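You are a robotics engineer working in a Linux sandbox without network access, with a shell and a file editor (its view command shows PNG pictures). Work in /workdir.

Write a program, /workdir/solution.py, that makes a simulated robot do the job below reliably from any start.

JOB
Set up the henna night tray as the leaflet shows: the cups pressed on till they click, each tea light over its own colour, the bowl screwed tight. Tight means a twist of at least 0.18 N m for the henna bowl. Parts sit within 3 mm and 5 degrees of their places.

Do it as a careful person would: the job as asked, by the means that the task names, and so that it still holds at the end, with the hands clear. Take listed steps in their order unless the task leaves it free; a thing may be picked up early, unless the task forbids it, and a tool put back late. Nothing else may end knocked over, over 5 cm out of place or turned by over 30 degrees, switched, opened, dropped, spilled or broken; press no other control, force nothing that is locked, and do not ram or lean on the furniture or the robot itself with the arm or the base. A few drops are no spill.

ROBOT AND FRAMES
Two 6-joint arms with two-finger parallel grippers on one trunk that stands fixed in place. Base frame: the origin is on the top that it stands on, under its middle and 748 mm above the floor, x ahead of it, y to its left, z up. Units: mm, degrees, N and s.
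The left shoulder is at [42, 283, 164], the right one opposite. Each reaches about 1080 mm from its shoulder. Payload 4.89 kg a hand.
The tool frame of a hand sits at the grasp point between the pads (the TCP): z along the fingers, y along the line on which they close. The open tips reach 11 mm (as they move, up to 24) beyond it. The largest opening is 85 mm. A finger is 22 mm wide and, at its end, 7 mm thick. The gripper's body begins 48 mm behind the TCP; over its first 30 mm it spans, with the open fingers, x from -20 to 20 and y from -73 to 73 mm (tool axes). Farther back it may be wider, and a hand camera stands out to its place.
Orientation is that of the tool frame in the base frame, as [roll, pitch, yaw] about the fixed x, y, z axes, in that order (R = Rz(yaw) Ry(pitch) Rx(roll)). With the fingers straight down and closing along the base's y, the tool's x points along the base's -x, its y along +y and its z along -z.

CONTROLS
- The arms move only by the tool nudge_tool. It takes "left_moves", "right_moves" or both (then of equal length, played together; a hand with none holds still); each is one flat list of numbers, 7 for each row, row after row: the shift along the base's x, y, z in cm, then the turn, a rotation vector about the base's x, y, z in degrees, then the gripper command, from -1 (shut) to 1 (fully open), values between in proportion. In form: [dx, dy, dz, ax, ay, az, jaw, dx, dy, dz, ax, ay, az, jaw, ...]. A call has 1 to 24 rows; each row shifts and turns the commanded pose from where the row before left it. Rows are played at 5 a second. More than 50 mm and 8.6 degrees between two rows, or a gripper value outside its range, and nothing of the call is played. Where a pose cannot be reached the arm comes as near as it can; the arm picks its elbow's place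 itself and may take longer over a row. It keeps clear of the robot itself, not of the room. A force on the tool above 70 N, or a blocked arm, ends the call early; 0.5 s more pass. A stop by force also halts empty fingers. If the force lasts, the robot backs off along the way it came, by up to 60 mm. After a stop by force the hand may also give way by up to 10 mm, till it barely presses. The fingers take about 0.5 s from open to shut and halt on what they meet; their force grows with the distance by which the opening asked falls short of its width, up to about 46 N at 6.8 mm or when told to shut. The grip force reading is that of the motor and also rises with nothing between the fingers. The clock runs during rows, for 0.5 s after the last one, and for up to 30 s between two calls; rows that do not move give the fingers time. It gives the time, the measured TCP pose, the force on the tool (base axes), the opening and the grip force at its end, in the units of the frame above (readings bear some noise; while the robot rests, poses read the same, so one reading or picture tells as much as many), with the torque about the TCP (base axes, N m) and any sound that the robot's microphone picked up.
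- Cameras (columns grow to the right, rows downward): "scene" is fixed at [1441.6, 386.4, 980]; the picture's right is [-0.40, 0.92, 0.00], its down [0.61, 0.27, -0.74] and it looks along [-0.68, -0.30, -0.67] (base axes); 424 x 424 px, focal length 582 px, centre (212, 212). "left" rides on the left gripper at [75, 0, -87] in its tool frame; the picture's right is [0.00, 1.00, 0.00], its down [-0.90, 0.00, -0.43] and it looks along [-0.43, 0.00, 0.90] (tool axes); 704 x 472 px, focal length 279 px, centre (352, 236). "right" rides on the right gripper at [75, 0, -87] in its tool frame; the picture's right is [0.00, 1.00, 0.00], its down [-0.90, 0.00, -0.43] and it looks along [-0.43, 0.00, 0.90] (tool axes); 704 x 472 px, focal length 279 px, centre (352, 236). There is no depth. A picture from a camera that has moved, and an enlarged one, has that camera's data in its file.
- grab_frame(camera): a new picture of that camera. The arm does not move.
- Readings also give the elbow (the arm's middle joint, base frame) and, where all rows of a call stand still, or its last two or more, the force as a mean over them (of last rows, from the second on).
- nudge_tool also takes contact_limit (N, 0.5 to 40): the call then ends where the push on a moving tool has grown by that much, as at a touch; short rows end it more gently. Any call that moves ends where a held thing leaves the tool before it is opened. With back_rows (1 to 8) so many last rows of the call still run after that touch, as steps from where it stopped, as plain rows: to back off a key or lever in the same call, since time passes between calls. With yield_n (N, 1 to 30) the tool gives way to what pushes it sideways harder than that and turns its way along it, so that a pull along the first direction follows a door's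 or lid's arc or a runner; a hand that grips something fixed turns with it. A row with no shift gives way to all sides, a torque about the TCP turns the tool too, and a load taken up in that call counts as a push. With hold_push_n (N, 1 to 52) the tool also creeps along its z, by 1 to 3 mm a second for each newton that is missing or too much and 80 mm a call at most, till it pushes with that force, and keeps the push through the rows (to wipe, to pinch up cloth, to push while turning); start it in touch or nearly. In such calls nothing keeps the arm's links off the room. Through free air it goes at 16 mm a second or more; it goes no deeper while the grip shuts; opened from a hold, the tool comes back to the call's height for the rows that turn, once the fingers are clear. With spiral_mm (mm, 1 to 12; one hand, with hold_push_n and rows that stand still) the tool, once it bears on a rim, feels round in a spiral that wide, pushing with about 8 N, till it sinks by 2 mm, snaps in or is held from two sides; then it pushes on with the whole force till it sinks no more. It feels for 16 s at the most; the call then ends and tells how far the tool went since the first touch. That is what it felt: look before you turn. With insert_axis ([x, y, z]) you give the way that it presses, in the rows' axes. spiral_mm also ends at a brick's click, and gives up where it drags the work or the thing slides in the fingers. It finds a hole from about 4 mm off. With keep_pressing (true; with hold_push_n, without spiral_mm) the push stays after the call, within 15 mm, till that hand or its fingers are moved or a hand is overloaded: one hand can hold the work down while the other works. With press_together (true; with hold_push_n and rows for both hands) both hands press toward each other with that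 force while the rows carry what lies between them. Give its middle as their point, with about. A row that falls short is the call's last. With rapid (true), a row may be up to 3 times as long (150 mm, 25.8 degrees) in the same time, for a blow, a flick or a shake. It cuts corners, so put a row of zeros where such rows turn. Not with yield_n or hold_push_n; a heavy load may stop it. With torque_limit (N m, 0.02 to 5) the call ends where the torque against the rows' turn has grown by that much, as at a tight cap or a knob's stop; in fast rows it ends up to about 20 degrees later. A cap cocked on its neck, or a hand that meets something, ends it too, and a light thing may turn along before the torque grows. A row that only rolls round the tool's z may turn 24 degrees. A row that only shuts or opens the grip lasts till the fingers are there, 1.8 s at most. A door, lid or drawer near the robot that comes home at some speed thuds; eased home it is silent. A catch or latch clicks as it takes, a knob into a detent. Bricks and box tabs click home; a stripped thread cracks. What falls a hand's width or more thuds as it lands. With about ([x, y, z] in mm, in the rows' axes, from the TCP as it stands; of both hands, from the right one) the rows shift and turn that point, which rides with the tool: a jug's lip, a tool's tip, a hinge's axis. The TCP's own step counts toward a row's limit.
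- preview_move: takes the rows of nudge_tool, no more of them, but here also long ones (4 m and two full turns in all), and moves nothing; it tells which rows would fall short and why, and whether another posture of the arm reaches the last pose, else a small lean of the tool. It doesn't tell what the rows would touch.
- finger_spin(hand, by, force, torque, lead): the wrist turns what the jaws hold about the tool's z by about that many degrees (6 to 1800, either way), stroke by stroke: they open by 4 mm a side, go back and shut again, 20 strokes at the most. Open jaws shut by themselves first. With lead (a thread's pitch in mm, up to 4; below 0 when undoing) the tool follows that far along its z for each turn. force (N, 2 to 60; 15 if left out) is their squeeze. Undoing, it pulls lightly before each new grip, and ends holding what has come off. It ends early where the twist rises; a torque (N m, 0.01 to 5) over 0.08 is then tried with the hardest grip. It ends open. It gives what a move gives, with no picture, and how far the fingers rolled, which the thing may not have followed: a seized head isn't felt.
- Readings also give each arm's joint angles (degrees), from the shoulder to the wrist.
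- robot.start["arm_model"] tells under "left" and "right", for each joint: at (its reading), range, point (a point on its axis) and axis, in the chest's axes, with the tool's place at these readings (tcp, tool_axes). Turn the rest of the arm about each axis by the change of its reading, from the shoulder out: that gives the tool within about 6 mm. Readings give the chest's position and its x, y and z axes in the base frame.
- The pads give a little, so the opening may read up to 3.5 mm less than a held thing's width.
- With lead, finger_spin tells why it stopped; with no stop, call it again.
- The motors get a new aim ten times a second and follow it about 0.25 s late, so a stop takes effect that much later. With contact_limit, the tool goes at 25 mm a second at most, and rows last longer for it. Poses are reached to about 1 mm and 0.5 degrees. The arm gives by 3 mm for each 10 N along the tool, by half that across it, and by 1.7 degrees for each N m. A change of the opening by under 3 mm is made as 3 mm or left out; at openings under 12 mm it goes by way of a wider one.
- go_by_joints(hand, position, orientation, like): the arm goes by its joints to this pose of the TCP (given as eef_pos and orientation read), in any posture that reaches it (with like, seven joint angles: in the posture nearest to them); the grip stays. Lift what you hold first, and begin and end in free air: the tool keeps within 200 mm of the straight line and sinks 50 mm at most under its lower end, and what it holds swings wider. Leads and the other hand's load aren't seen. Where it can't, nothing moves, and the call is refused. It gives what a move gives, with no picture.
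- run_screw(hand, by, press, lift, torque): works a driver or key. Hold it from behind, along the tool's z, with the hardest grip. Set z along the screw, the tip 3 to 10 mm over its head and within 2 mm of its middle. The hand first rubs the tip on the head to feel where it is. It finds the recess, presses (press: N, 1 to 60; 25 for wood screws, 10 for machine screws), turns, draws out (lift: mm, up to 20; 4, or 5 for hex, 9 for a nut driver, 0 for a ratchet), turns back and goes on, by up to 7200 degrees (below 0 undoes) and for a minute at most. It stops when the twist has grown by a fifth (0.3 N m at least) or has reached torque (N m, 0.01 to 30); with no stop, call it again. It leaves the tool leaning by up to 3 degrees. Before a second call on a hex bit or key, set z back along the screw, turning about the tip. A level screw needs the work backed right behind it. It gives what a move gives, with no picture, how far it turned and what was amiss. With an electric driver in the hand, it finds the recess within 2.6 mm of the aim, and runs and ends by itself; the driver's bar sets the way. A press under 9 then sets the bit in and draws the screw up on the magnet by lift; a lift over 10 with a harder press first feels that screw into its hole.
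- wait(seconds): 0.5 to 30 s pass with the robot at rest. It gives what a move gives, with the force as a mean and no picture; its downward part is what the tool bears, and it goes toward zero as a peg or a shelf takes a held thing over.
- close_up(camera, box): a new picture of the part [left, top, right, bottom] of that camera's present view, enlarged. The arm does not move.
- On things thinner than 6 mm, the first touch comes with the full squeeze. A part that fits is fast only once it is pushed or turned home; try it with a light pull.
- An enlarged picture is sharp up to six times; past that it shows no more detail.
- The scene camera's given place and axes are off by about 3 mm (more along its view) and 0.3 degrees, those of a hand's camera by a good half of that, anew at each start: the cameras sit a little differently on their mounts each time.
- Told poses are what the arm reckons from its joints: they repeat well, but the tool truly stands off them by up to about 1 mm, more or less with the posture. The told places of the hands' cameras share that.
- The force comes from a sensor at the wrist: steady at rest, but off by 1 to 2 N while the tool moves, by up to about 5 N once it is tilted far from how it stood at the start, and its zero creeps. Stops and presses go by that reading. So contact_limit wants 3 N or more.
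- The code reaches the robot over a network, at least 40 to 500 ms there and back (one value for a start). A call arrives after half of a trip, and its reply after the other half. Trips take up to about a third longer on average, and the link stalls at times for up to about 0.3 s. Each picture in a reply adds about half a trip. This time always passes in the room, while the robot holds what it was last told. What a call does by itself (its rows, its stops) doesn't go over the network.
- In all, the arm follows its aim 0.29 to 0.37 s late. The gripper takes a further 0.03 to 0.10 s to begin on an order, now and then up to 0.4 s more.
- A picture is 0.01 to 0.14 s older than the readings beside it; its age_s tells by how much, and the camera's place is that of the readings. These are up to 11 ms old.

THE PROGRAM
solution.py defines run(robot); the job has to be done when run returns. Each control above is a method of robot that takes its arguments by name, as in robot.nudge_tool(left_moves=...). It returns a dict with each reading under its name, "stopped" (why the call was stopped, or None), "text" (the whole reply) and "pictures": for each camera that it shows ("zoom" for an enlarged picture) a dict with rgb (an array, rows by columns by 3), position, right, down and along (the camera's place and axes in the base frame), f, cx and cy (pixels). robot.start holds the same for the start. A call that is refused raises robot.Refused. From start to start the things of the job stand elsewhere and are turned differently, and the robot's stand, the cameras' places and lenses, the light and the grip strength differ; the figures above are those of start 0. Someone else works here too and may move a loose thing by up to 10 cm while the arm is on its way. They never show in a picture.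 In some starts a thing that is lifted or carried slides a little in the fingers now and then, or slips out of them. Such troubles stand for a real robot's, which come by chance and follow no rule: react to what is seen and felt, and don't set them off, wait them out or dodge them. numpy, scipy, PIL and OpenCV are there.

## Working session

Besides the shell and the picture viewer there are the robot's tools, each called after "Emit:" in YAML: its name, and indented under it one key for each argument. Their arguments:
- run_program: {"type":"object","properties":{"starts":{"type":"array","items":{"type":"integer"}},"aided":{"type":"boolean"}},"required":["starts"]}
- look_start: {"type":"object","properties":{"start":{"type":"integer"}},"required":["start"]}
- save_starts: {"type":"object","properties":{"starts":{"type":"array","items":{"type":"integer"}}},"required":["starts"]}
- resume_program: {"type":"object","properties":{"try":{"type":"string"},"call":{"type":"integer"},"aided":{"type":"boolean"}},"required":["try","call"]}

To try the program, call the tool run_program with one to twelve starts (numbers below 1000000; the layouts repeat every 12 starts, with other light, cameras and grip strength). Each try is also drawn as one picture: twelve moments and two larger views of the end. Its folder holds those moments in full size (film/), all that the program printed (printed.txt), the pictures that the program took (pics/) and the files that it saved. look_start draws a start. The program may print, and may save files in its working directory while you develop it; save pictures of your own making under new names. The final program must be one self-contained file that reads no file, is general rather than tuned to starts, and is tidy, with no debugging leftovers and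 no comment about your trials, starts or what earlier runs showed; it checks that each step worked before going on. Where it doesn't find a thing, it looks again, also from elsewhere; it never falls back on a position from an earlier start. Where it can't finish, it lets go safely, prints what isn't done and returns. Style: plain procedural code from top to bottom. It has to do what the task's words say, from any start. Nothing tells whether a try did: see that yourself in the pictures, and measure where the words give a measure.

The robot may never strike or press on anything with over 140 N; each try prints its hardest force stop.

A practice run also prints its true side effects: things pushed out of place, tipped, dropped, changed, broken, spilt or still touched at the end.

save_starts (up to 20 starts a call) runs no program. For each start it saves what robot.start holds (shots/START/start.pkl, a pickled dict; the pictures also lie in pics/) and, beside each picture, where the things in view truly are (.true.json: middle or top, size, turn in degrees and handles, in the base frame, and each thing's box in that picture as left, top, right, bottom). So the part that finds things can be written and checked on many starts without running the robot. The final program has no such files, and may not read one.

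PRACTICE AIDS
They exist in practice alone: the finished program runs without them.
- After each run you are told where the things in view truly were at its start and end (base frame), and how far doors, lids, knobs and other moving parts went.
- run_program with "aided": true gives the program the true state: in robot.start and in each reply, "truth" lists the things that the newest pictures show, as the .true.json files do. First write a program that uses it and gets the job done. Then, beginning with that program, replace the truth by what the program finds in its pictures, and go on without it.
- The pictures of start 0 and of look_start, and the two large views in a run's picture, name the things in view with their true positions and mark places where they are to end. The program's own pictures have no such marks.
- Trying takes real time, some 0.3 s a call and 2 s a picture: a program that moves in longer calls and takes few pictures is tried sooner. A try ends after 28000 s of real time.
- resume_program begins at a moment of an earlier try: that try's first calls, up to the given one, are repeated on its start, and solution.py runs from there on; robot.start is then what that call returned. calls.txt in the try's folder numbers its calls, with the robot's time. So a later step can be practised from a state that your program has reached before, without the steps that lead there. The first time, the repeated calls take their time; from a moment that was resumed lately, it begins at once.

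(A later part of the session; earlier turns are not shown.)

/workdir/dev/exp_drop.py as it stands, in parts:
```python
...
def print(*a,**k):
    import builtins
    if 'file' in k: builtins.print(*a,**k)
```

Emit:
run_program:
  starts: [275,276,277,278,279,280,281,282,283,284,285,286]

```text
start 275: the program ran to its end; ended at 699 s after 329 calls; force stops 0; side effects: none; picture: runs/061_start275/film.png
truly, at the start (base frame, mm): henna tray middle [351.0, -62.0, 41.0], turned 134.0 degrees; turned pillar middle [74.0, 191.0, 33.0], turned 138.0 degrees; cone carrier middle [206.0, 167.0, 11.0], turned 168.0 degrees; domed lid middle [589.0, -89.0, 21.0], turned -129.0 degrees; bridal henna cone middle [136.0, 28.0, 62.0], turned 138.0 degrees; tea light middle [575.0, -254.0, 10.0], turned -14.0 degrees; bridal henna cone middle [99.0, 62.0, 62.0], turned 138.0 degrees; tea light middle [735.0, -223.0, 10.0], turned 46.0 degrees; bridal henna cone middle [61.0, 95.0, 62.0], turned 138.0 degrees; tea light middle [637.0, -155.0, 10.0], turned -112.0 degrees; bridal henna cone middle [24.0, 128.0, 62.0], turned 138.0 degrees; tea light middle [491.0, -185.0, 10.0], turned -40.0 degrees; henna bowl middle [160.0, 281.0, 22.0], turned 48.0 degrees; candle cup middle [575.0, -390.0, 14.0], turned 25.0 degrees; candle cup middle [500.0, -320.0, 14.0], turned 123.0 degrees; candle cup middle [408.0, -294.0, 11.0], turned 7.0 degrees
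truly, at the end (base frame, mm): henna tray middle [368.0, -51.0, 41.0], turned 134.0 degrees; turned pillar middle [368.0, -52.0, 30.0], turned 98.0 degrees; cone carrier middle [368.0, -52.0, 70.0], turned 134.0 degrees; domed lid middle [369.0, -51.0, 132.0], turned -115.0 degrees; bridal henna cone middle [404.0, -88.0, 59.0], turned 153.0 degrees; tea light middle [271.0, -51.0, 23.0], turned 118.0 degrees; bridal henna cone middle [404.0, -16.0, 59.0], turned -117.0 degrees; tea light middle [368.0, -150.0, 23.0], turned 0.0 degrees; bridal henna cone middle [331.0, -15.0, 59.0], turned 123.0 degrees; tea light middle [466.0, -53.0, 23.0], turned -8.0 degrees; bridal henna cone middle [330.0, -88.0, 59.0], turned -177.0 degrees; tea light middle [369.0, 46.0, 23.0], turned -116.0 degrees; henna bowl middle [368.0, -51.0, 99.0], turned -33.0 degrees; candle cup middle [367.0, -149.0, 11.0], turned -6.0 degrees; candle cup middle [369.0, 47.0, 11.0], turned 123.0 degrees; candle cup middle [466.0, -52.0, 11.0], turned 51.0 degrees

start 276: the program ran to its end; ended at 838 s after 381 calls; force stops 0; side effects: none; picture: runs/061_start276/film.png
truly, at the start (base frame, mm): henna tray middle [359.0, 49.0, 37.0], turned 48.0 degrees; turned pillar middle [639.0, 292.0, 29.0], turned 47.0 degrees; cone carrier middle [612.0, 160.0, 7.0], turned 77.0 degrees; domed lid middle [350.0, -216.0, 17.0], turned -151.0 degrees; bridal henna cone middle [475.0, 232.0, 58.0], turned 47.0 degrees; tea light middle [209.0, -171.0, 6.0], turned 137.0 degrees; bridal henna cone middle [509.0, 269.0, 58.0], turned 47.0 degrees; tea light middle [226.0, -322.0, 6.0], turned 89.0 degrees; bridal henna cone middle [543.0, 306.0, 58.0], turned 47.0 degrees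; tea light middle [307.0, -274.0, 6.0], turned 46.0 degrees; bridal henna cone middle [576.0, 342.0, 58.0], turned 47.0 degrees; tea light middle [298.0, -151.0, 6.0], turned -13.0 degrees; henna bowl middle [783.0, 204.0, 18.0], turned -87.0 degrees; candle cup middle [55.0, -197.0, 10.0], turned 24.0 degrees; candle cup middle [131.0, -129.0, 10.0], turned -46.0 degrees; candle cup middle [168.0, -52.0, 10.0], turned -82.0 degrees
truly, at the end (base frame, mm): henna tray middle [358.0, 46.0, 37.0], turned 47.0 degrees; turned pillar middle [359.0, 46.0, 26.0], turned 54.0 degrees; cone carrier middle [358.0, 46.0, 66.0], turned 47.0 degrees; domed lid middle [359.0, 47.0, 128.0], turned -115.0 degrees; bridal henna cone middle [395.0, 85.0, 55.0], turned -15.0 degrees; tea light middle [354.0, 144.0, 19.0], turned -98.0 degrees; bridal henna cone middle [320.0, 82.0, 55.0], turned 94.0 degrees; tea light middle [457.0, 50.0, 19.0], turned 31.0 degrees; bridal henna cone middle [323.0, 7.0, 55.0], turned 109.0 degrees; tea light middle [362.0, -52.0, 19.0], turned 154.0 degrees; bridal henna cone middle [397.0, 9.0, 55.0], turned -164.0 degrees; tea light middle [261.0, 43.0, 19.0], turned -71.0 degrees; henna bowl middle [358.0, 46.0, 95.0], turned -97.0 degrees; candle cup middle [456.0, 50.0, 7.0], turned -35.0 degrees; candle cup middle [260.0, 43.0, 7.0], turned -89.0 degrees; candle cup middle [355.0, 144.0, 7.0], turned 10.0 degrees
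Setback: the left hand did not arrive (stopped in row 8 (left hand): the held thing left the tool; the commanded pose is now the measured one).
Setback: the right hand did not arrive (stopped in row 11 (right hand): the held thing left the tool; the commanded pose is now the measured one).

start 277: the program ran to its end; ended at 900 s after 369 calls; force stops 0; side effects: none; picture: runs/061_start277/film.png
truly, at the start (base frame, mm): henna tray middle [463.0, 58.0, 38.0], turned 89.0 degrees; turned pillar middle [493.0, 428.0, 31.0], turned 88.0 degrees; cone carrier middle [558.0, 310.0, 9.0], turned 118.0 degrees; domed lid middle [586.0, -155.0, 19.0], turned 89.0 degrees; bridal henna cone middle [407.0, 277.0, 60.0], turned 88.0 degrees; tea light middle [458.0, -232.0, 8.0], turned 89.0 degrees; bridal henna cone middle [409.0, 327.0, 60.0], turned 88.0 degrees; tea light middle [547.0, -346.0, 8.0], turned -152.0 degrees; bridal henna cone middle [411.0, 377.0, 60.0], turned 88.0 degrees; tea light middle [602.0, -237.0, 8.0], turned 154.0 degrees; bridal henna cone middle [413.0, 427.0, 60.0], turned 88.0 degrees; tea light middle [514.0, -175.0, 8.0], turned 174.0 degrees; henna bowl middle [603.0, 496.0, 14.0], turned 175.0 degrees; candle cup middle [379.0, -333.0, 12.0], turned -1.0 degrees; candle cup middle [365.0, -221.0, 12.0], turned 107.0 degrees; candle cup middle [283.0, -160.0, 4.0], turned 65.0 degrees
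truly, at the end (base frame, mm): henna tray middle [462.0, 58.0, 38.0], turned 90.0 degrees; turned pillar middle [462.0, 58.0, 27.0], turned 51.0 degrees; cone carrier middle [462.0, 58.0, 67.0], turned 90.0 degrees; domed lid middle [462.0, 57.0, 129.0], turned 119.0 degrees; bridal henna cone middle [462.0, 5.0, 57.0], turned 102.0 degrees; tea light middle [393.0, 127.0, 21.0], turned -165.0 degrees; bridal henna cone middle [515.0, 56.0, 57.0], turned -167.0 degrees; tea light middle [392.0, -11.0, 21.0], turned 178.0 degrees; bridal henna cone middle [462.0, 108.0, 57.0], turned 87.0 degrees; tea light middle [531.0, -12.0, 21.0], turned -87.0 degrees; bridal henna cone middle [409.0, 59.0, 57.0], turned 117.0 degrees; tea light middle [531.0, 127.0, 21.0], turned -96.0 degrees; henna bowl middle [462.0, 58.0, 96.0], turned 89.0 degrees; candle cup middle [392.0, -11.0, 9.0], turned 13.0 degrees; candle cup middle [531.0, -12.0, 9.0], turned 121.0 degrees; candle cup middle [531.0, 127.0, 9.0], turned 5.0 degrees
Setback: the light is no longer where it was.

start 278: the program ran to its end; ended at 806 s after 378 calls; force stops 0; side effects: none; picture: runs/061_start278/film.png
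truly, at the start (base frame, mm): henna tray middle [362.0, -28.0, 41.0], turned 139.0 degrees; turned pillar middle [103.0, 259.0, 33.0], turned -47.0 degrees; cone carrier middle [222.0, 206.0, 11.0], turned 170.0 degrees; domed lid middle [571.0, -87.0, 21.0], turned -96.0 degrees; bridal henna cone middle [157.0, 66.0, 62.0], turned 140.0 degrees; tea light middle [589.0, -202.0, 10.0], turned 140.0 degrees; bridal henna cone middle [118.0, 98.0, 62.0], turned 140.0 degrees; tea light middle [744.0, -190.0, 10.0], turned 38.0 degrees; bridal henna cone middle [80.0, 130.0, 62.0], turned 140.0 degrees; tea light middle [673.0, -72.0, 10.0], turned -33.0 degrees; bridal henna cone middle [42.0, 162.0, 62.0], turned 140.0 degrees; tea light middle [529.0, -153.0, 10.0], turned 140.0 degrees; henna bowl middle [173.0, 319.0, 22.0], turned 50.0 degrees; candle cup middle [617.0, -351.0, 14.0], turned 127.0 degrees; candle cup middle [539.0, -262.0, 14.0], turned 50.0 degrees; candle cup middle [479.0, -213.0, 14.0], turned 50.0 degrees
truly, at the end (base frame, mm): henna tray middle [361.0, -29.0, 41.0], turned 139.0 degrees; turned pillar middle [360.0, -28.0, 30.0], turned -80.0 degrees; cone carrier middle [360.0, -29.0, 70.0], turned 139.0 degrees; domed lid middle [361.0, -28.0, 132.0], turned -77.0 degrees; bridal henna cone middle [398.0, -63.0, 59.0], turned 144.0 degrees; tea light middle [263.0, -36.0, 23.0], turned -95.0 degrees; bridal henna cone middle [395.0, 12.0, 59.0], turned -126.0 degrees; tea light middle [368.0, -127.0, 23.0], turned 73.0 degrees; bridal henna cone middle [322.0, 4.0, 59.0], turned 129.0 degrees; tea light middle [458.0, -22.0, 23.0], turned 62.0 degrees; bridal henna cone middle [326.0, -68.0, 59.0], turned 178.0 degrees; tea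 light middle [353.0, 69.0, 23.0], turned 69.0 degrees; henna bowl middle [361.0, -29.0, 99.0], turned -4.0 degrees; candle cup middle [368.0, -126.0, 11.0], turned 77.0 degrees; candle cup middle [353.0, 69.0, 11.0], turned 99.0 degrees; candle cup middle [458.0, -21.0, 11.0], turned 70.0 degrees

start 279: the simulator could not run this start; take another

start 280: the simulator could not run this start; take another

start 281: the simulator could not run this start; take another

start 282: the program ran to its end; ended at 988 s after 398 calls; force stops 0; side effects: none; picture: runs/061_start282/film.png
truly, at the start (base frame, mm): henna tray middle [502.0, 59.0, 38.0], turned 97.0 degrees; turned pillar middle [468.0, 419.0, 30.0], turned 94.0 degrees; cone carrier middle [608.0, 304.0, 8.0], turned 178.0 degrees; domed lid middle [638.0, -137.0, 18.0], turned -145.0 degrees; bridal henna cone middle [399.0, 259.0, 59.0], turned 94.0 degrees; tea light middle [531.0, -235.0, 7.0], turned -20.0 degrees; bridal henna cone middle [395.0, 309.0, 59.0], turned 94.0 degrees; tea light middle [464.0, -237.0, 7.0], turned -59.0 degrees; bridal henna cone middle [392.0, 359.0, 59.0], turned 94.0 degrees; tea light middle [606.0, -234.0, 7.0], turned 94.0 degrees; bridal henna cone middle [389.0, 408.0, 59.0], turned 94.0 degrees; tea light middle [520.0, -168.0, 7.0], turned -49.0 degrees; henna bowl middle [311.0, 420.0, 14.0], turned 35.0 degrees; candle cup middle [431.0, -323.0, 11.0], turned 4.0 degrees; candle cup middle [392.0, -251.0, 11.0], turned -180.0 degrees; candle cup middle [366.0, -174.0, 8.0], turned -25.0 degrees
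truly, at the end (base frame, mm): henna tray middle [501.0, 57.0, 38.0], turned 97.0 degrees; turned pillar middle [501.0, 57.0, 27.0], turned 73.0 degrees; cone carrier middle [501.0, 57.0, 67.0], turned -173.0 degrees; domed lid middle [502.0, 58.0, 129.0], turned -123.0 degrees; bridal henna cone middle [508.0, 4.0, 56.0], turned -105.0 degrees; tea light middle [424.0, 118.0, 20.0], turned 92.0 degrees; bridal henna cone middle [553.0, 64.0, 56.0], turned -170.0 degrees; tea light middle [440.0, -20.0, 20.0], turned -115.0 degrees; bridal henna cone middle [495.0, 107.0, 56.0], turned -80.0 degrees; tea light middle [577.0, -4.0, 20.0], turned -155.0 degrees; bridal henna cone middle [448.0, 50.0, 56.0], turned 160.0 degrees; tea light middle [561.0, 135.0, 20.0], turned -87.0 degrees; henna bowl middle [501.0, 57.0, 96.0], turned -76.0 degrees; candle cup middle [424.0, 118.0, 8.0], turned 56.0 degrees; candle cup middle [561.0, 134.0, 8.0], turned -82.0 degrees; candle cup middle [578.0, -3.0, 8.0], turned 18.0 degrees

start 283: the simulator could not run this start; take another

start 284: the program ran to its end; ended at 863 s after 381 calls; force stops 0; side effects: none; picture: runs/061_start284/film.png
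truly, at the start (base frame, mm): henna tray middle [351.0, 1.0, 41.0], turned 44.0 degrees; turned pillar middle [643.0, 247.0, 33.0], turned 40.0 degrees; cone carrier middle [552.0, 121.0, 11.0], turned -142.0 degrees; domed lid middle [242.0, -195.0, 21.0], turned -52.0 degrees; bridal henna cone middle [472.0, 209.0, 62.0], turned 40.0 degrees; tea light middle [130.0, -207.0, 10.0], turned 166.0 degrees; bridal henna cone middle [511.0, 241.0, 62.0], turned 40.0 degrees; tea light middle [167.0, -388.0, 10.0], turned -20.0 degrees; bridal henna cone middle [549.0, 273.0, 62.0], turned 40.0 degrees; tea light middle [186.0, -264.0, 10.0], turned -113.0 degrees; bridal henna cone middle [588.0, 305.0, 62.0], turned 40.0 degrees; tea light middle [202.0, -144.0, 10.0], turned 43.0 degrees; henna bowl middle [734.0, 180.0, 22.0], turned -162.0 degrees; candle cup middle [6.0, -188.0, 14.0], turned -13.0 degrees; candle cup middle [91.0, -141.0, 14.0], turned -47.0 degrees; candle cup middle [148.0, -87.0, 14.0], turned -47.0 degrees
truly, at the end (base frame, mm): henna tray middle [349.0, 3.0, 41.0], turned 44.0 degrees; turned pillar middle [350.0, 3.0, 30.0], turned 38.0 degrees; cone carrier middle [349.0, 3.0, 70.0], turned -136.0 degrees; domed lid middle [350.0, 2.0, 132.0], turned -23.0 degrees; bridal henna cone middle [388.0, 39.0, 59.0], turned -127.0 degrees; tea light middle [352.0, 100.0, 23.0], turned -76.0 degrees; bridal henna cone middle [315.0, 40.0, 59.0], turned 113.0 degrees; tea light middle [448.0, 1.0, 23.0], turned 30.0 degrees; bridal henna cone middle [312.0, -33.0, 59.0], turned 53.0 degrees; tea light middle [347.0, -96.0, 23.0], turned -9.0 degrees; bridal henna cone middle [386.0, -36.0, 59.0], turned 68.0 degrees; tea light middle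 [252.0, 5.0, 23.0], turned -18.0 degrees; henna bowl middle [349.0, 3.0, 99.0], turned 143.0 degrees; candle cup middle [447.0, 0.0, 11.0], turned -74.0 degrees; candle cup middle [251.0, 5.0, 11.0], turned -93.0 degrees; candle cup middle [352.0, 101.0, 11.0], turned -63.0 degrees
Setback: the light is no longer where it was.

start 285: the program ran to its end; ended at 790 s after 351 calls; force stops 0; side effects: none; picture: runs/061_start285/film.png
truly, at the start (base frame, mm): henna tray middle [384.0, 23.0, 44.0], turned 44.0 degrees; turned pillar middle [653.0, 253.0, 36.0], turned 67.0 degrees; cone carrier middle [618.0, 122.0, 14.0], turned -29.0 degrees; domed lid middle [292.0, -212.0, 24.0], turned 36.0 degrees; bridal henna cone middle [467.0, 239.0, 65.0], turned 45.0 degrees; tea light middle [176.0, -169.0, 13.0], turned 3.0 degrees; bridal henna cone middle [502.0, 274.0, 65.0], turned 45.0 degrees; tea light middle [121.0, -308.0, 13.0], turned 139.0 degrees; bridal henna cone middle [538.0, 309.0, 65.0], turned 45.0 degrees; tea light middle [209.0, -218.0, 13.0], turned 119.0 degrees; bridal henna cone middle [573.0, 344.0, 65.0], turned 45.0 degrees; tea light middle [280.0, -134.0, 13.0], turned -70.0 degrees; henna bowl middle [747.0, 188.0, 25.0], turned 51.0 degrees; candle cup middle [45.0, -139.0, 17.0], turned -54.0 degrees; candle cup middle [108.0, -93.0, 17.0], turned -54.0 degrees; candle cup middle [165.0, -19.0, 17.0], turned -50.0 degrees
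truly, at the end (base frame, mm): henna tray middle [383.0, 23.0, 44.0], turned 44.0 degrees; turned pillar middle [383.0, 23.0, 33.0], turned 34.0 degrees; cone carrier middle [383.0, 23.0, 73.0], turned -46.0 degrees; domed lid middle [384.0, 23.0, 135.0], turned 65.0 degrees; bridal henna cone middle [420.0, 60.0, 62.0], turned -137.0 degrees; tea light middle [385.0, 122.0, 26.0], turned 108.0 degrees; bridal henna cone middle [348.0, 60.0, 62.0], turned 103.0 degrees; tea light middle [480.0, 22.0, 26.0], turned -132.0 degrees; bridal henna cone middle [347.0, -12.0, 62.0], turned 59.0 degrees; tea light middle [381.0, -75.0, 26.0], turned -92.0 degrees; bridal henna cone middle [418.0, -15.0, 62.0], turned 74.0 degrees; tea light middle [285.0, 25.0, 26.0], turned -86.0 degrees; henna bowl middle [383.0, 23.0, 102.0], turned -5.0 degrees; candle cup middle [481.0, 22.0, 14.0], turned -115.0 degrees; candle cup middle [285.0, 25.0, 14.0], turned -132.0 degrees; candle cup middle [384.0, 121.0, 14.0], turned -47.0 degrees

start 286: the program ran to its end; ended at 743 s after 347 calls; force stops 0; side effects: none; picture: runs/061_start286/film.png
truly, at the start (base frame, mm): henna tray middle [531.0, -22.0, 42.0], turned 86.0 degrees; turned pillar middle [544.0, 341.0, 34.0], turned 86.0 degrees; cone carrier middle [605.0, 221.0, 12.0], turned 116.0 degrees; domed lid middle [604.0, -216.0, 22.0], turned 78.0 degrees; bridal henna cone middle [452.0, 192.0, 63.0], turned 86.0 degrees; tea light middle [504.0, -306.0, 11.0], turned -128.0 degrees; bridal henna cone middle [456.0, 242.0, 63.0], turned 86.0 degrees; tea light middle [597.0, -413.0, 11.0], turned 26.0 degrees; bridal henna cone middle [460.0, 292.0, 63.0], turned 86.0 degrees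; tea light middle [627.0, -333.0, 11.0], turned -57.0 degrees; bridal henna cone middle [464.0, 342.0, 63.0], turned 86.0 degrees; tea light middle [522.0, -224.0, 11.0], turned 29.0 degrees; henna bowl middle [714.0, 388.0, 18.0], turned -43.0 degrees; candle cup middle [402.0, -388.0, 15.0], turned -4.0 degrees; candle cup middle [408.0, -311.0, 15.0], turned -4.0 degrees; candle cup middle [354.0, -233.0, 11.0], turned -163.0 degrees
truly, at the end (base frame, mm): henna tray middle [530.0, -20.0, 42.0], turned 85.0 degrees; turned pillar middle [530.0, -20.0, 31.0], turned 47.0 degrees; cone carrier middle [530.0, -20.0, 71.0], turned 85.0 degrees; domed lid middle [531.0, -20.0, 133.0], turned 101.0 degrees; bridal henna cone middle [533.0, 31.0, 60.0], turned 65.0 degrees; tea light middle [466.0, 55.0, 24.0], turned -56.0 degrees; bridal henna cone middle [479.0, -15.0, 60.0], turned 156.0 degrees; tea light middle [605.0, 43.0, 24.0], turned 126.0 degrees; bridal henna cone middle [524.0, -72.0, 60.0], turned 96.0 degrees; tea light middle [593.0, -94.0, 24.0], turned 58.0 degrees; bridal henna cone middle [583.0, -25.0, 60.0], turned 156.0 degrees; tea light middle [455.0, -83.0, 24.0], turned -36.0 degrees; henna bowl middle [530.0, -20.0, 100.0], turned -147.0 degrees; candle cup middle [605.0, 43.0, 12.0], turned -54.0 degrees; candle cup middle [455.0, -83.0, 12.0], turned 81.0 degrees; candle cup middle [467.0, 55.0, 12.0], turned -125.0 degrees
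Setback: the light is no longer where it was.
```

Emit:
run_program:
  starts: [287,288,289,290,291,292,293,295]

```text
start 287: the program ran to its end; ended at 882 s after 392 calls; force stops 0; side effects: none; picture: runs/062_start287/film.png
truly, at the start (base frame, mm): henna tray middle [352.0, -62.0, 45.0], turned 134.0 degrees; turned pillar middle [74.0, 191.0, 37.0], turned 138.0 degrees; cone carrier middle [206.0, 167.0, 15.0], turned 168.0 degrees; domed lid middle [589.0, -89.0, 25.0], turned -129.0 degrees; bridal henna cone middle [136.0, 28.0, 66.0], turned 138.0 degrees; tea light middle [575.0, -254.0, 14.0], turned -14.0 degrees; bridal henna cone middle [99.0, 62.0, 66.0], turned 138.0 degrees; tea light middle [735.0, -223.0, 14.0], turned 46.0 degrees; bridal henna cone middle [61.0, 95.0, 66.0], turned 138.0 degrees; tea light middle [637.0, -155.0, 14.0], turned -112.0 degrees; bridal henna cone middle [24.0, 128.0, 66.0], turned 138.0 degrees; tea light middle [491.0, -185.0, 14.0], turned -40.0 degrees; henna bowl middle [160.0, 281.0, 26.0], turned 48.0 degrees; candle cup middle [575.0, -390.0, 18.0], turned 25.0 degrees; candle cup middle [500.0, -320.0, 18.0], turned 123.0 degrees; candle cup middle [408.0, -294.0, 15.0], turned 7.0 degrees
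truly, at the end (base frame, mm): henna tray middle [350.0, -64.0, 45.0], turned 134.0 degrees; turned pillar middle [350.0, -65.0, 34.0], turned 98.0 degrees; cone carrier middle [350.0, -64.0, 74.0], turned 134.0 degrees; domed lid middle [351.0, -64.0, 136.0], turned -100.0 degrees; bridal henna cone middle [386.0, -102.0, 63.0], turned 137.0 degrees; tea light middle [252.0, -62.0, 27.0], turned 119.0 degrees; bridal henna cone middle [389.0, -30.0, 63.0], turned -133.0 degrees; tea light middle [348.0, -163.0, 27.0], turned 90.0 degrees; bridal henna cone middle [314.0, -26.0, 63.0], turned 122.0 degrees; tea light middle [448.0, -66.0, 27.0], turned -173.0 degrees; bridal henna cone middle [312.0, -99.0, 63.0], turned -163.0 degrees; tea light middle [352.0, 34.0, 27.0], turned -56.0 degrees; henna bowl middle [350.0, -64.0, 103.0], turned 6.0 degrees; candle cup middle [348.0, -162.0, 15.0], turned 11.0 degrees; candle cup middle [352.0, 34.0, 15.0], turned 62.0 degrees; candle cup middle [448.0, -66.0, 15.0], turned 159.0 degrees
Setback: the right hand did not arrive (stopped in row 5 (right hand): the held thing left the tool; the commanded pose is now the measured one).

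start 288: the simulator could not run this start; take another

start 289: the program ran to its end; ended at 854 s after 374 calls; force stops 0; side effects: none; picture: runs/062_start289/film.png
truly, at the start (base frame, mm): henna tray middle [463.0, 58.0, 47.0], turned 89.0 degrees; turned pillar middle [493.0, 428.0, 39.0], turned 88.0 degrees; cone carrier middle [558.0, 310.0, 17.0], turned 118.0 degrees; domed lid middle [586.0, -155.0, 27.0], turned 89.0 degrees; bridal henna cone middle [407.0, 277.0, 68.0], turned 88.0 degrees; tea light middle [458.0, -232.0, 16.0], turned 89.0 degrees; bridal henna cone middle [409.0, 327.0, 68.0], turned 88.0 degrees; tea light middle [547.0, -346.0, 16.0], turned -152.0 degrees; bridal henna cone middle [411.0, 377.0, 68.0], turned 88.0 degrees; tea light middle [602.0, -237.0, 16.0], turned 154.0 degrees; bridal henna cone middle [413.0, 427.0, 68.0], turned 88.0 degrees; tea light middle [514.0, -175.0, 16.0], turned 174.0 degrees; henna bowl middle [603.0, 496.0, 22.0], turned 175.0 degrees; candle cup middle [379.0, -333.0, 20.0], turned -1.0 degrees; candle cup middle [365.0, -221.0, 20.0], turned 107.0 degrees; candle cup middle [283.0, -160.0, 12.0], turned 65.0 degrees
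truly, at the end (base frame, mm): henna tray middle [461.0, 59.0, 47.0], turned 89.0 degrees; turned pillar middle [461.0, 59.0, 36.0], turned 52.0 degrees; cone carrier middle [462.0, 59.0, 76.0], turned 89.0 degrees; domed lid middle [462.0, 59.0, 138.0], turned 118.0 degrees; bridal henna cone middle [461.0, 8.0, 65.0], turned 117.0 degrees; tea light middle [529.0, -11.0, 29.0], turned 119.0 degrees; bridal henna cone middle [514.0, 58.0, 65.0], turned 168.0 degrees; tea light middle [391.0, -9.0, 29.0], turned -167.0 degrees; bridal henna cone middle [462.0, 109.0, 65.0], turned 86.0 degrees; tea light middle [393.0, 129.0, 29.0], turned 125.0 degrees; bridal henna cone middle [409.0, 60.0, 65.0], turned 132.0 degrees; tea light middle [532.0, 127.0, 29.0], turned -97.0 degrees; henna bowl middle [461.0, 59.0, 105.0], turned 87.0 degrees; candle cup middle [391.0, -9.0, 17.0], turned 14.0 degrees; candle cup middle [529.0, -11.0, 17.0], turned -149.0 degrees; candle cup middle [531.0, 128.0, 17.0], turned 4.0 degrees
Setback: the left hand did not arrive (stopped in row 4 (left hand): the held thing left the tool; the commanded pose is now the measured one).

start 290: the program ran to its end; ended at 823 s after 385 calls; force stops 0; side effects: none; picture: runs/062_start290/film.png
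truly, at the start (base frame, mm): henna tray middle [362.0, -28.0, 38.0], turned 139.0 degrees; turned pillar middle [103.0, 259.0, 30.0], turned -47.0 degrees; cone carrier middle [222.0, 206.0, 8.0], turned 170.0 degrees; domed lid middle [571.0, -87.0, 18.0], turned -96.0 degrees; bridal henna cone middle [157.0, 66.0, 59.0], turned 140.0 degrees; tea light middle [589.0, -202.0, 7.0], turned 140.0 degrees; bridal henna cone middle [118.0, 98.0, 59.0], turned 140.0 degrees; tea light middle [744.0, -190.0, 7.0], turned 38.0 degrees; bridal henna cone middle [80.0, 130.0, 59.0], turned 140.0 degrees; tea light middle [673.0, -72.0, 7.0], turned -33.0 degrees; bridal henna cone middle [42.0, 162.0, 59.0], turned 140.0 degrees; tea light middle [529.0, -153.0, 7.0], turned 140.0 degrees; henna bowl middle [173.0, 319.0, 19.0], turned 50.0 degrees; candle cup middle [617.0, -351.0, 11.0], turned 127.0 degrees; candle cup middle [539.0, -262.0, 11.0], turned 50.0 degrees; candle cup middle [479.0, -213.0, 11.0], turned 50.0 degrees
truly, at the end (base frame, mm): henna tray middle [360.0, -31.0, 38.0], turned 139.0 degrees; turned pillar middle [360.0, -30.0, 27.0], turned -81.0 degrees; cone carrier middle [361.0, -31.0, 67.0], turned 139.0 degrees; domed lid middle [361.0, -31.0, 129.0], turned -78.0 degrees; bridal henna cone middle [398.0, -65.0, 56.0], turned 144.0 degrees; tea light middle [263.0, -37.0, 21.0], turned -96.0 degrees; bridal henna cone middle [396.0, 9.0, 56.0], turned -127.0 degrees; tea light middle [366.0, -128.0, 21.0], turned 88.0 degrees; bridal henna cone middle [322.0, 4.0, 56.0], turned 128.0 degrees; tea light middle [458.0, -24.0, 21.0], turned 61.0 degrees; bridal henna cone middle [327.0, -69.0, 56.0], turned -172.0 degrees; tea light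 middle [353.0, 67.0, 21.0], turned 69.0 degrees; henna bowl middle [360.0, -31.0, 96.0], turned 6.0 degrees; candle cup middle [367.0, -128.0, 9.0], turned 55.0 degrees; candle cup middle [354.0, 67.0, 9.0], turned 144.0 degrees; candle cup middle [458.0, -24.0, 9.0], turned -3.0 degrees
Setback: the left hand did not arrive (stopped in row 6 (left hand): the held thing left the tool; the commanded pose is now the measured one).

start 291: the simulator could not run this start; take another

start 292: the program ran to its end; ended at 977 s after 430 calls; force stops 0; side effects: none; picture: runs/062_start292/film.png
truly, at the start (base frame, mm): henna tray middle [358.0, 28.0, 37.0], turned 47.0 degrees; turned pillar middle [612.0, 297.0, 29.0], turned 47.0 degrees; cone carrier middle [586.0, 165.0, 7.0], turned 77.0 degrees; domed lid middle [308.0, -208.0, 17.0], turned 49.0 degrees; bridal henna cone middle [448.0, 237.0, 58.0], turned 47.0 degrees; tea light middle [161.0, -183.0, 6.0], turned 49.0 degrees; bridal henna cone middle [482.0, 274.0, 58.0], turned 47.0 degrees; tea light middle [209.0, -346.0, 6.0], turned -115.0 degrees; bridal henna cone middle [516.0, 311.0, 58.0], turned 47.0 degrees; tea light middle [238.0, -250.0, 6.0], turned 49.0 degrees; bridal henna cone middle [550.0, 348.0, 58.0], turned 47.0 degrees; tea light middle [212.0, -125.0, 6.0], turned 49.0 degrees; henna bowl middle [763.0, 250.0, 13.0], turned -178.0 degrees; candle cup middle [30.0, -179.0, 10.0], turned -166.0 degrees; candle cup middle [115.0, -140.0, 10.0], turned 66.0 degrees; candle cup middle [137.0, -45.0, 10.0], turned 63.0 degrees
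truly, at the end (base frame, mm): henna tray middle [356.0, 26.0, 37.0], turned 47.0 degrees; turned pillar middle [356.0, 26.0, 26.0], turned 5.0 degrees; cone carrier middle [357.0, 25.0, 66.0], turned 47.0 degrees; domed lid middle [357.0, 26.0, 128.0], turned 66.0 degrees; bridal henna cone middle [393.0, 64.0, 55.0], turned -109.0 degrees; tea light middle [352.0, 124.0, 19.0], turned 171.0 degrees; bridal henna cone middle [320.0, 60.0, 55.0], turned 110.0 degrees; tea light middle [454.0, 30.0, 19.0], turned -83.0 degrees; bridal henna cone middle [321.0, -13.0, 55.0], turned 50.0 degrees; tea light middle [360.0, -73.0, 19.0], turned 156.0 degrees; bridal henna cone middle [394.0, -9.0, 55.0], turned 157.0 degrees; tea light middle [258.0, 22.0, 19.0], turned -9.0 degrees; henna bowl middle [356.0, 26.0, 95.0], turned -98.0 degrees; candle cup middle [454.0, 30.0, 7.0], turned -89.0 degrees; candle cup middle [258.0, 22.0, 7.0], turned 23.0 degrees; candle cup middle [352.0, 124.0, 7.0], turned 47.0 degrees
Setback: the part is not in the fingers.
Setback: the cup is no longer where it was.
Setback: the left hand did not arrive (stopped in row 13 (left hand): the held thing left the tool; the commanded pose is now the measured one).

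start 293: the simulator could not run this start; take another

start 295: the simulator could not run this start; take another
```

View /workdir/runs/061_start276/film.png

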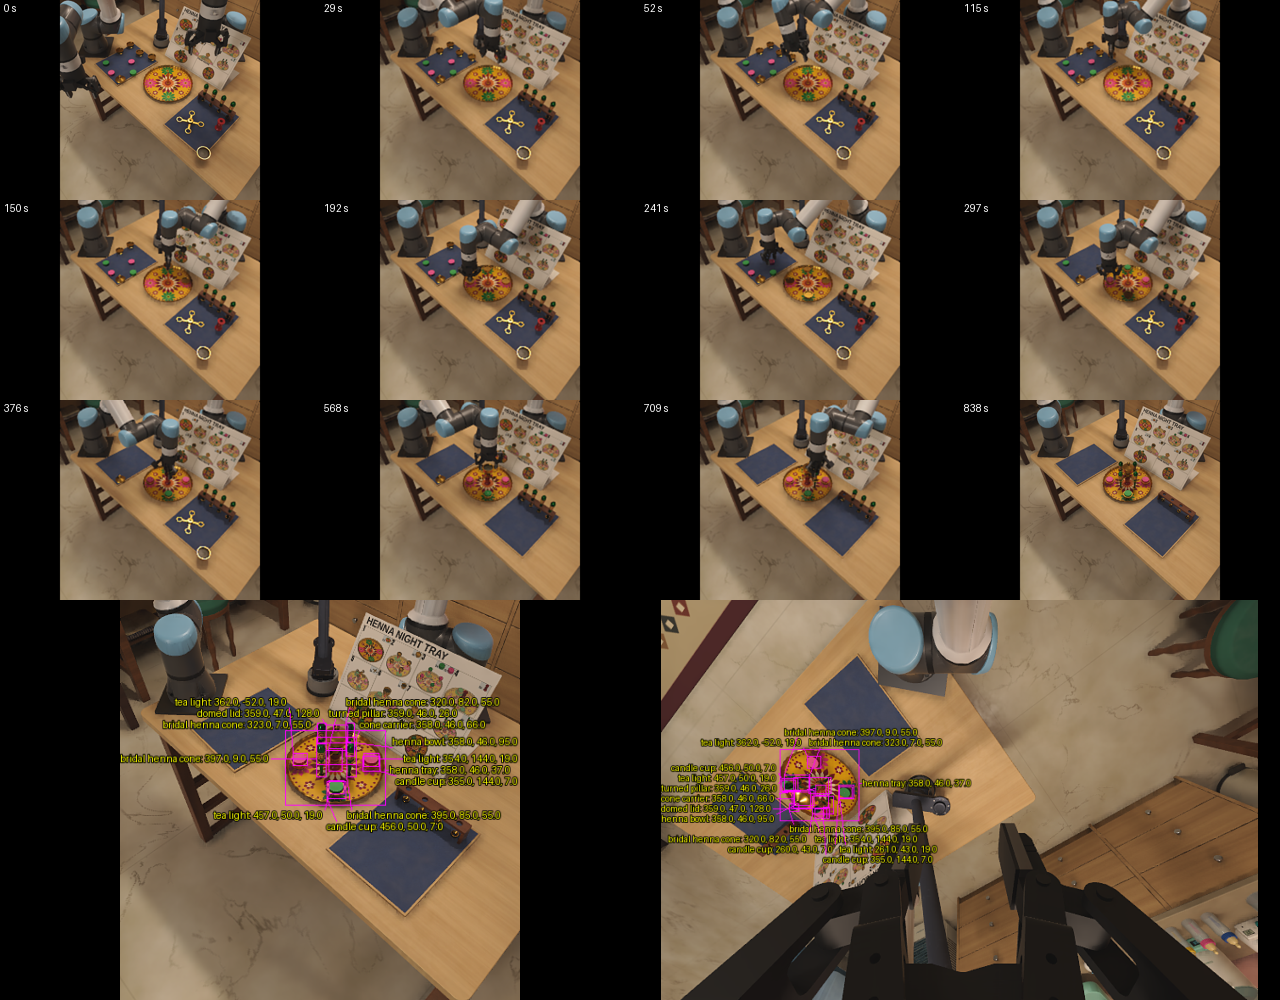

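```bash
cd /workdir && ls runs/061_start276/film | tail -4; ls runs/061_start276/pics | tail -4; cat > dev/fin.py <<'E'
import glob,cv2,numpy as np
ims=[]
for d in sorted(glob.glob('runs/06[12]_start*')):
    fs=sorted(glob.glob(d+'/pics/*.png'))
    if not fs: continue
    im=cv2.resize(cv2.imread(fs[-1]),(440,295),interpolation=cv2.INTER_AREA)
    cv2.putText(im,d.split('start')[1],(5,20),0,.7,(255,255,255),2); ims.append(im)
print(len(ims))
cv2.imwrite('dev/fin.png',np.vstack([np.hstack(ims[k:k+3]) for k in range(0,12,3)]))
E
./py dev/fin.py; md5sum solution.py; cat runs/06[12]_start*/printed.txt | grep -c "Not done"
```

```text
08_376s.png
09_568s.png
10_709s.png
11_838s.png
416_zoom.json
416_zoom.png
423_zoom.json
423_zoom.png
12
7537daf69481fcd3be44cb5793a3e783  solution.py
0
```

View /workdir/dev/fin.png

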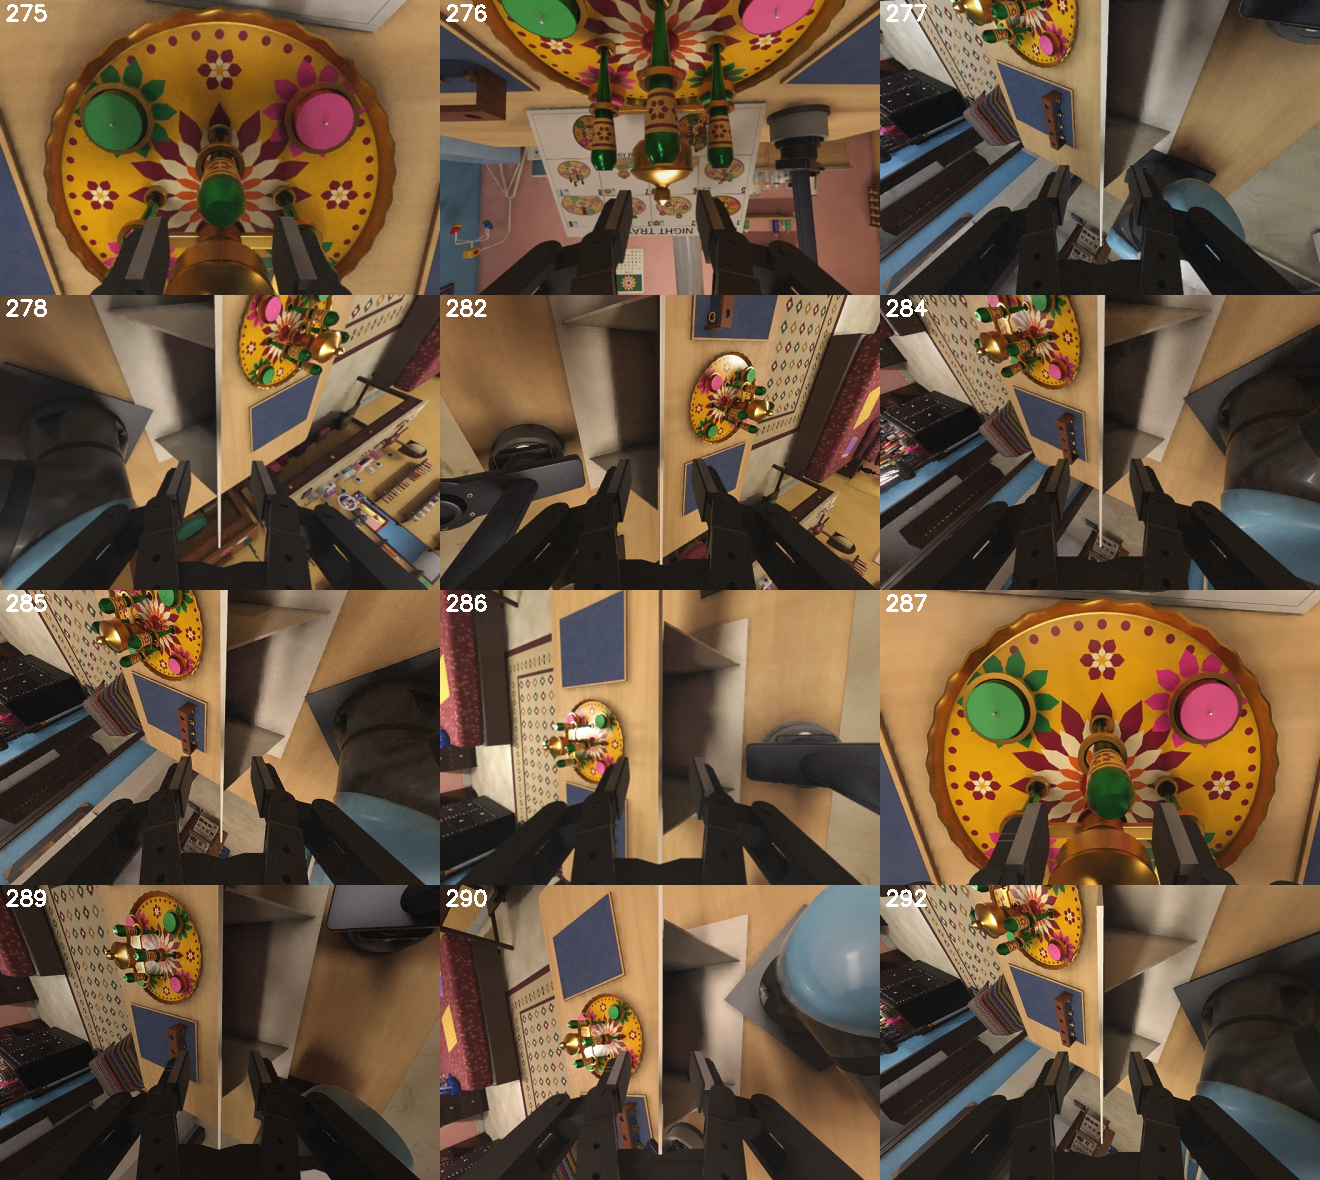

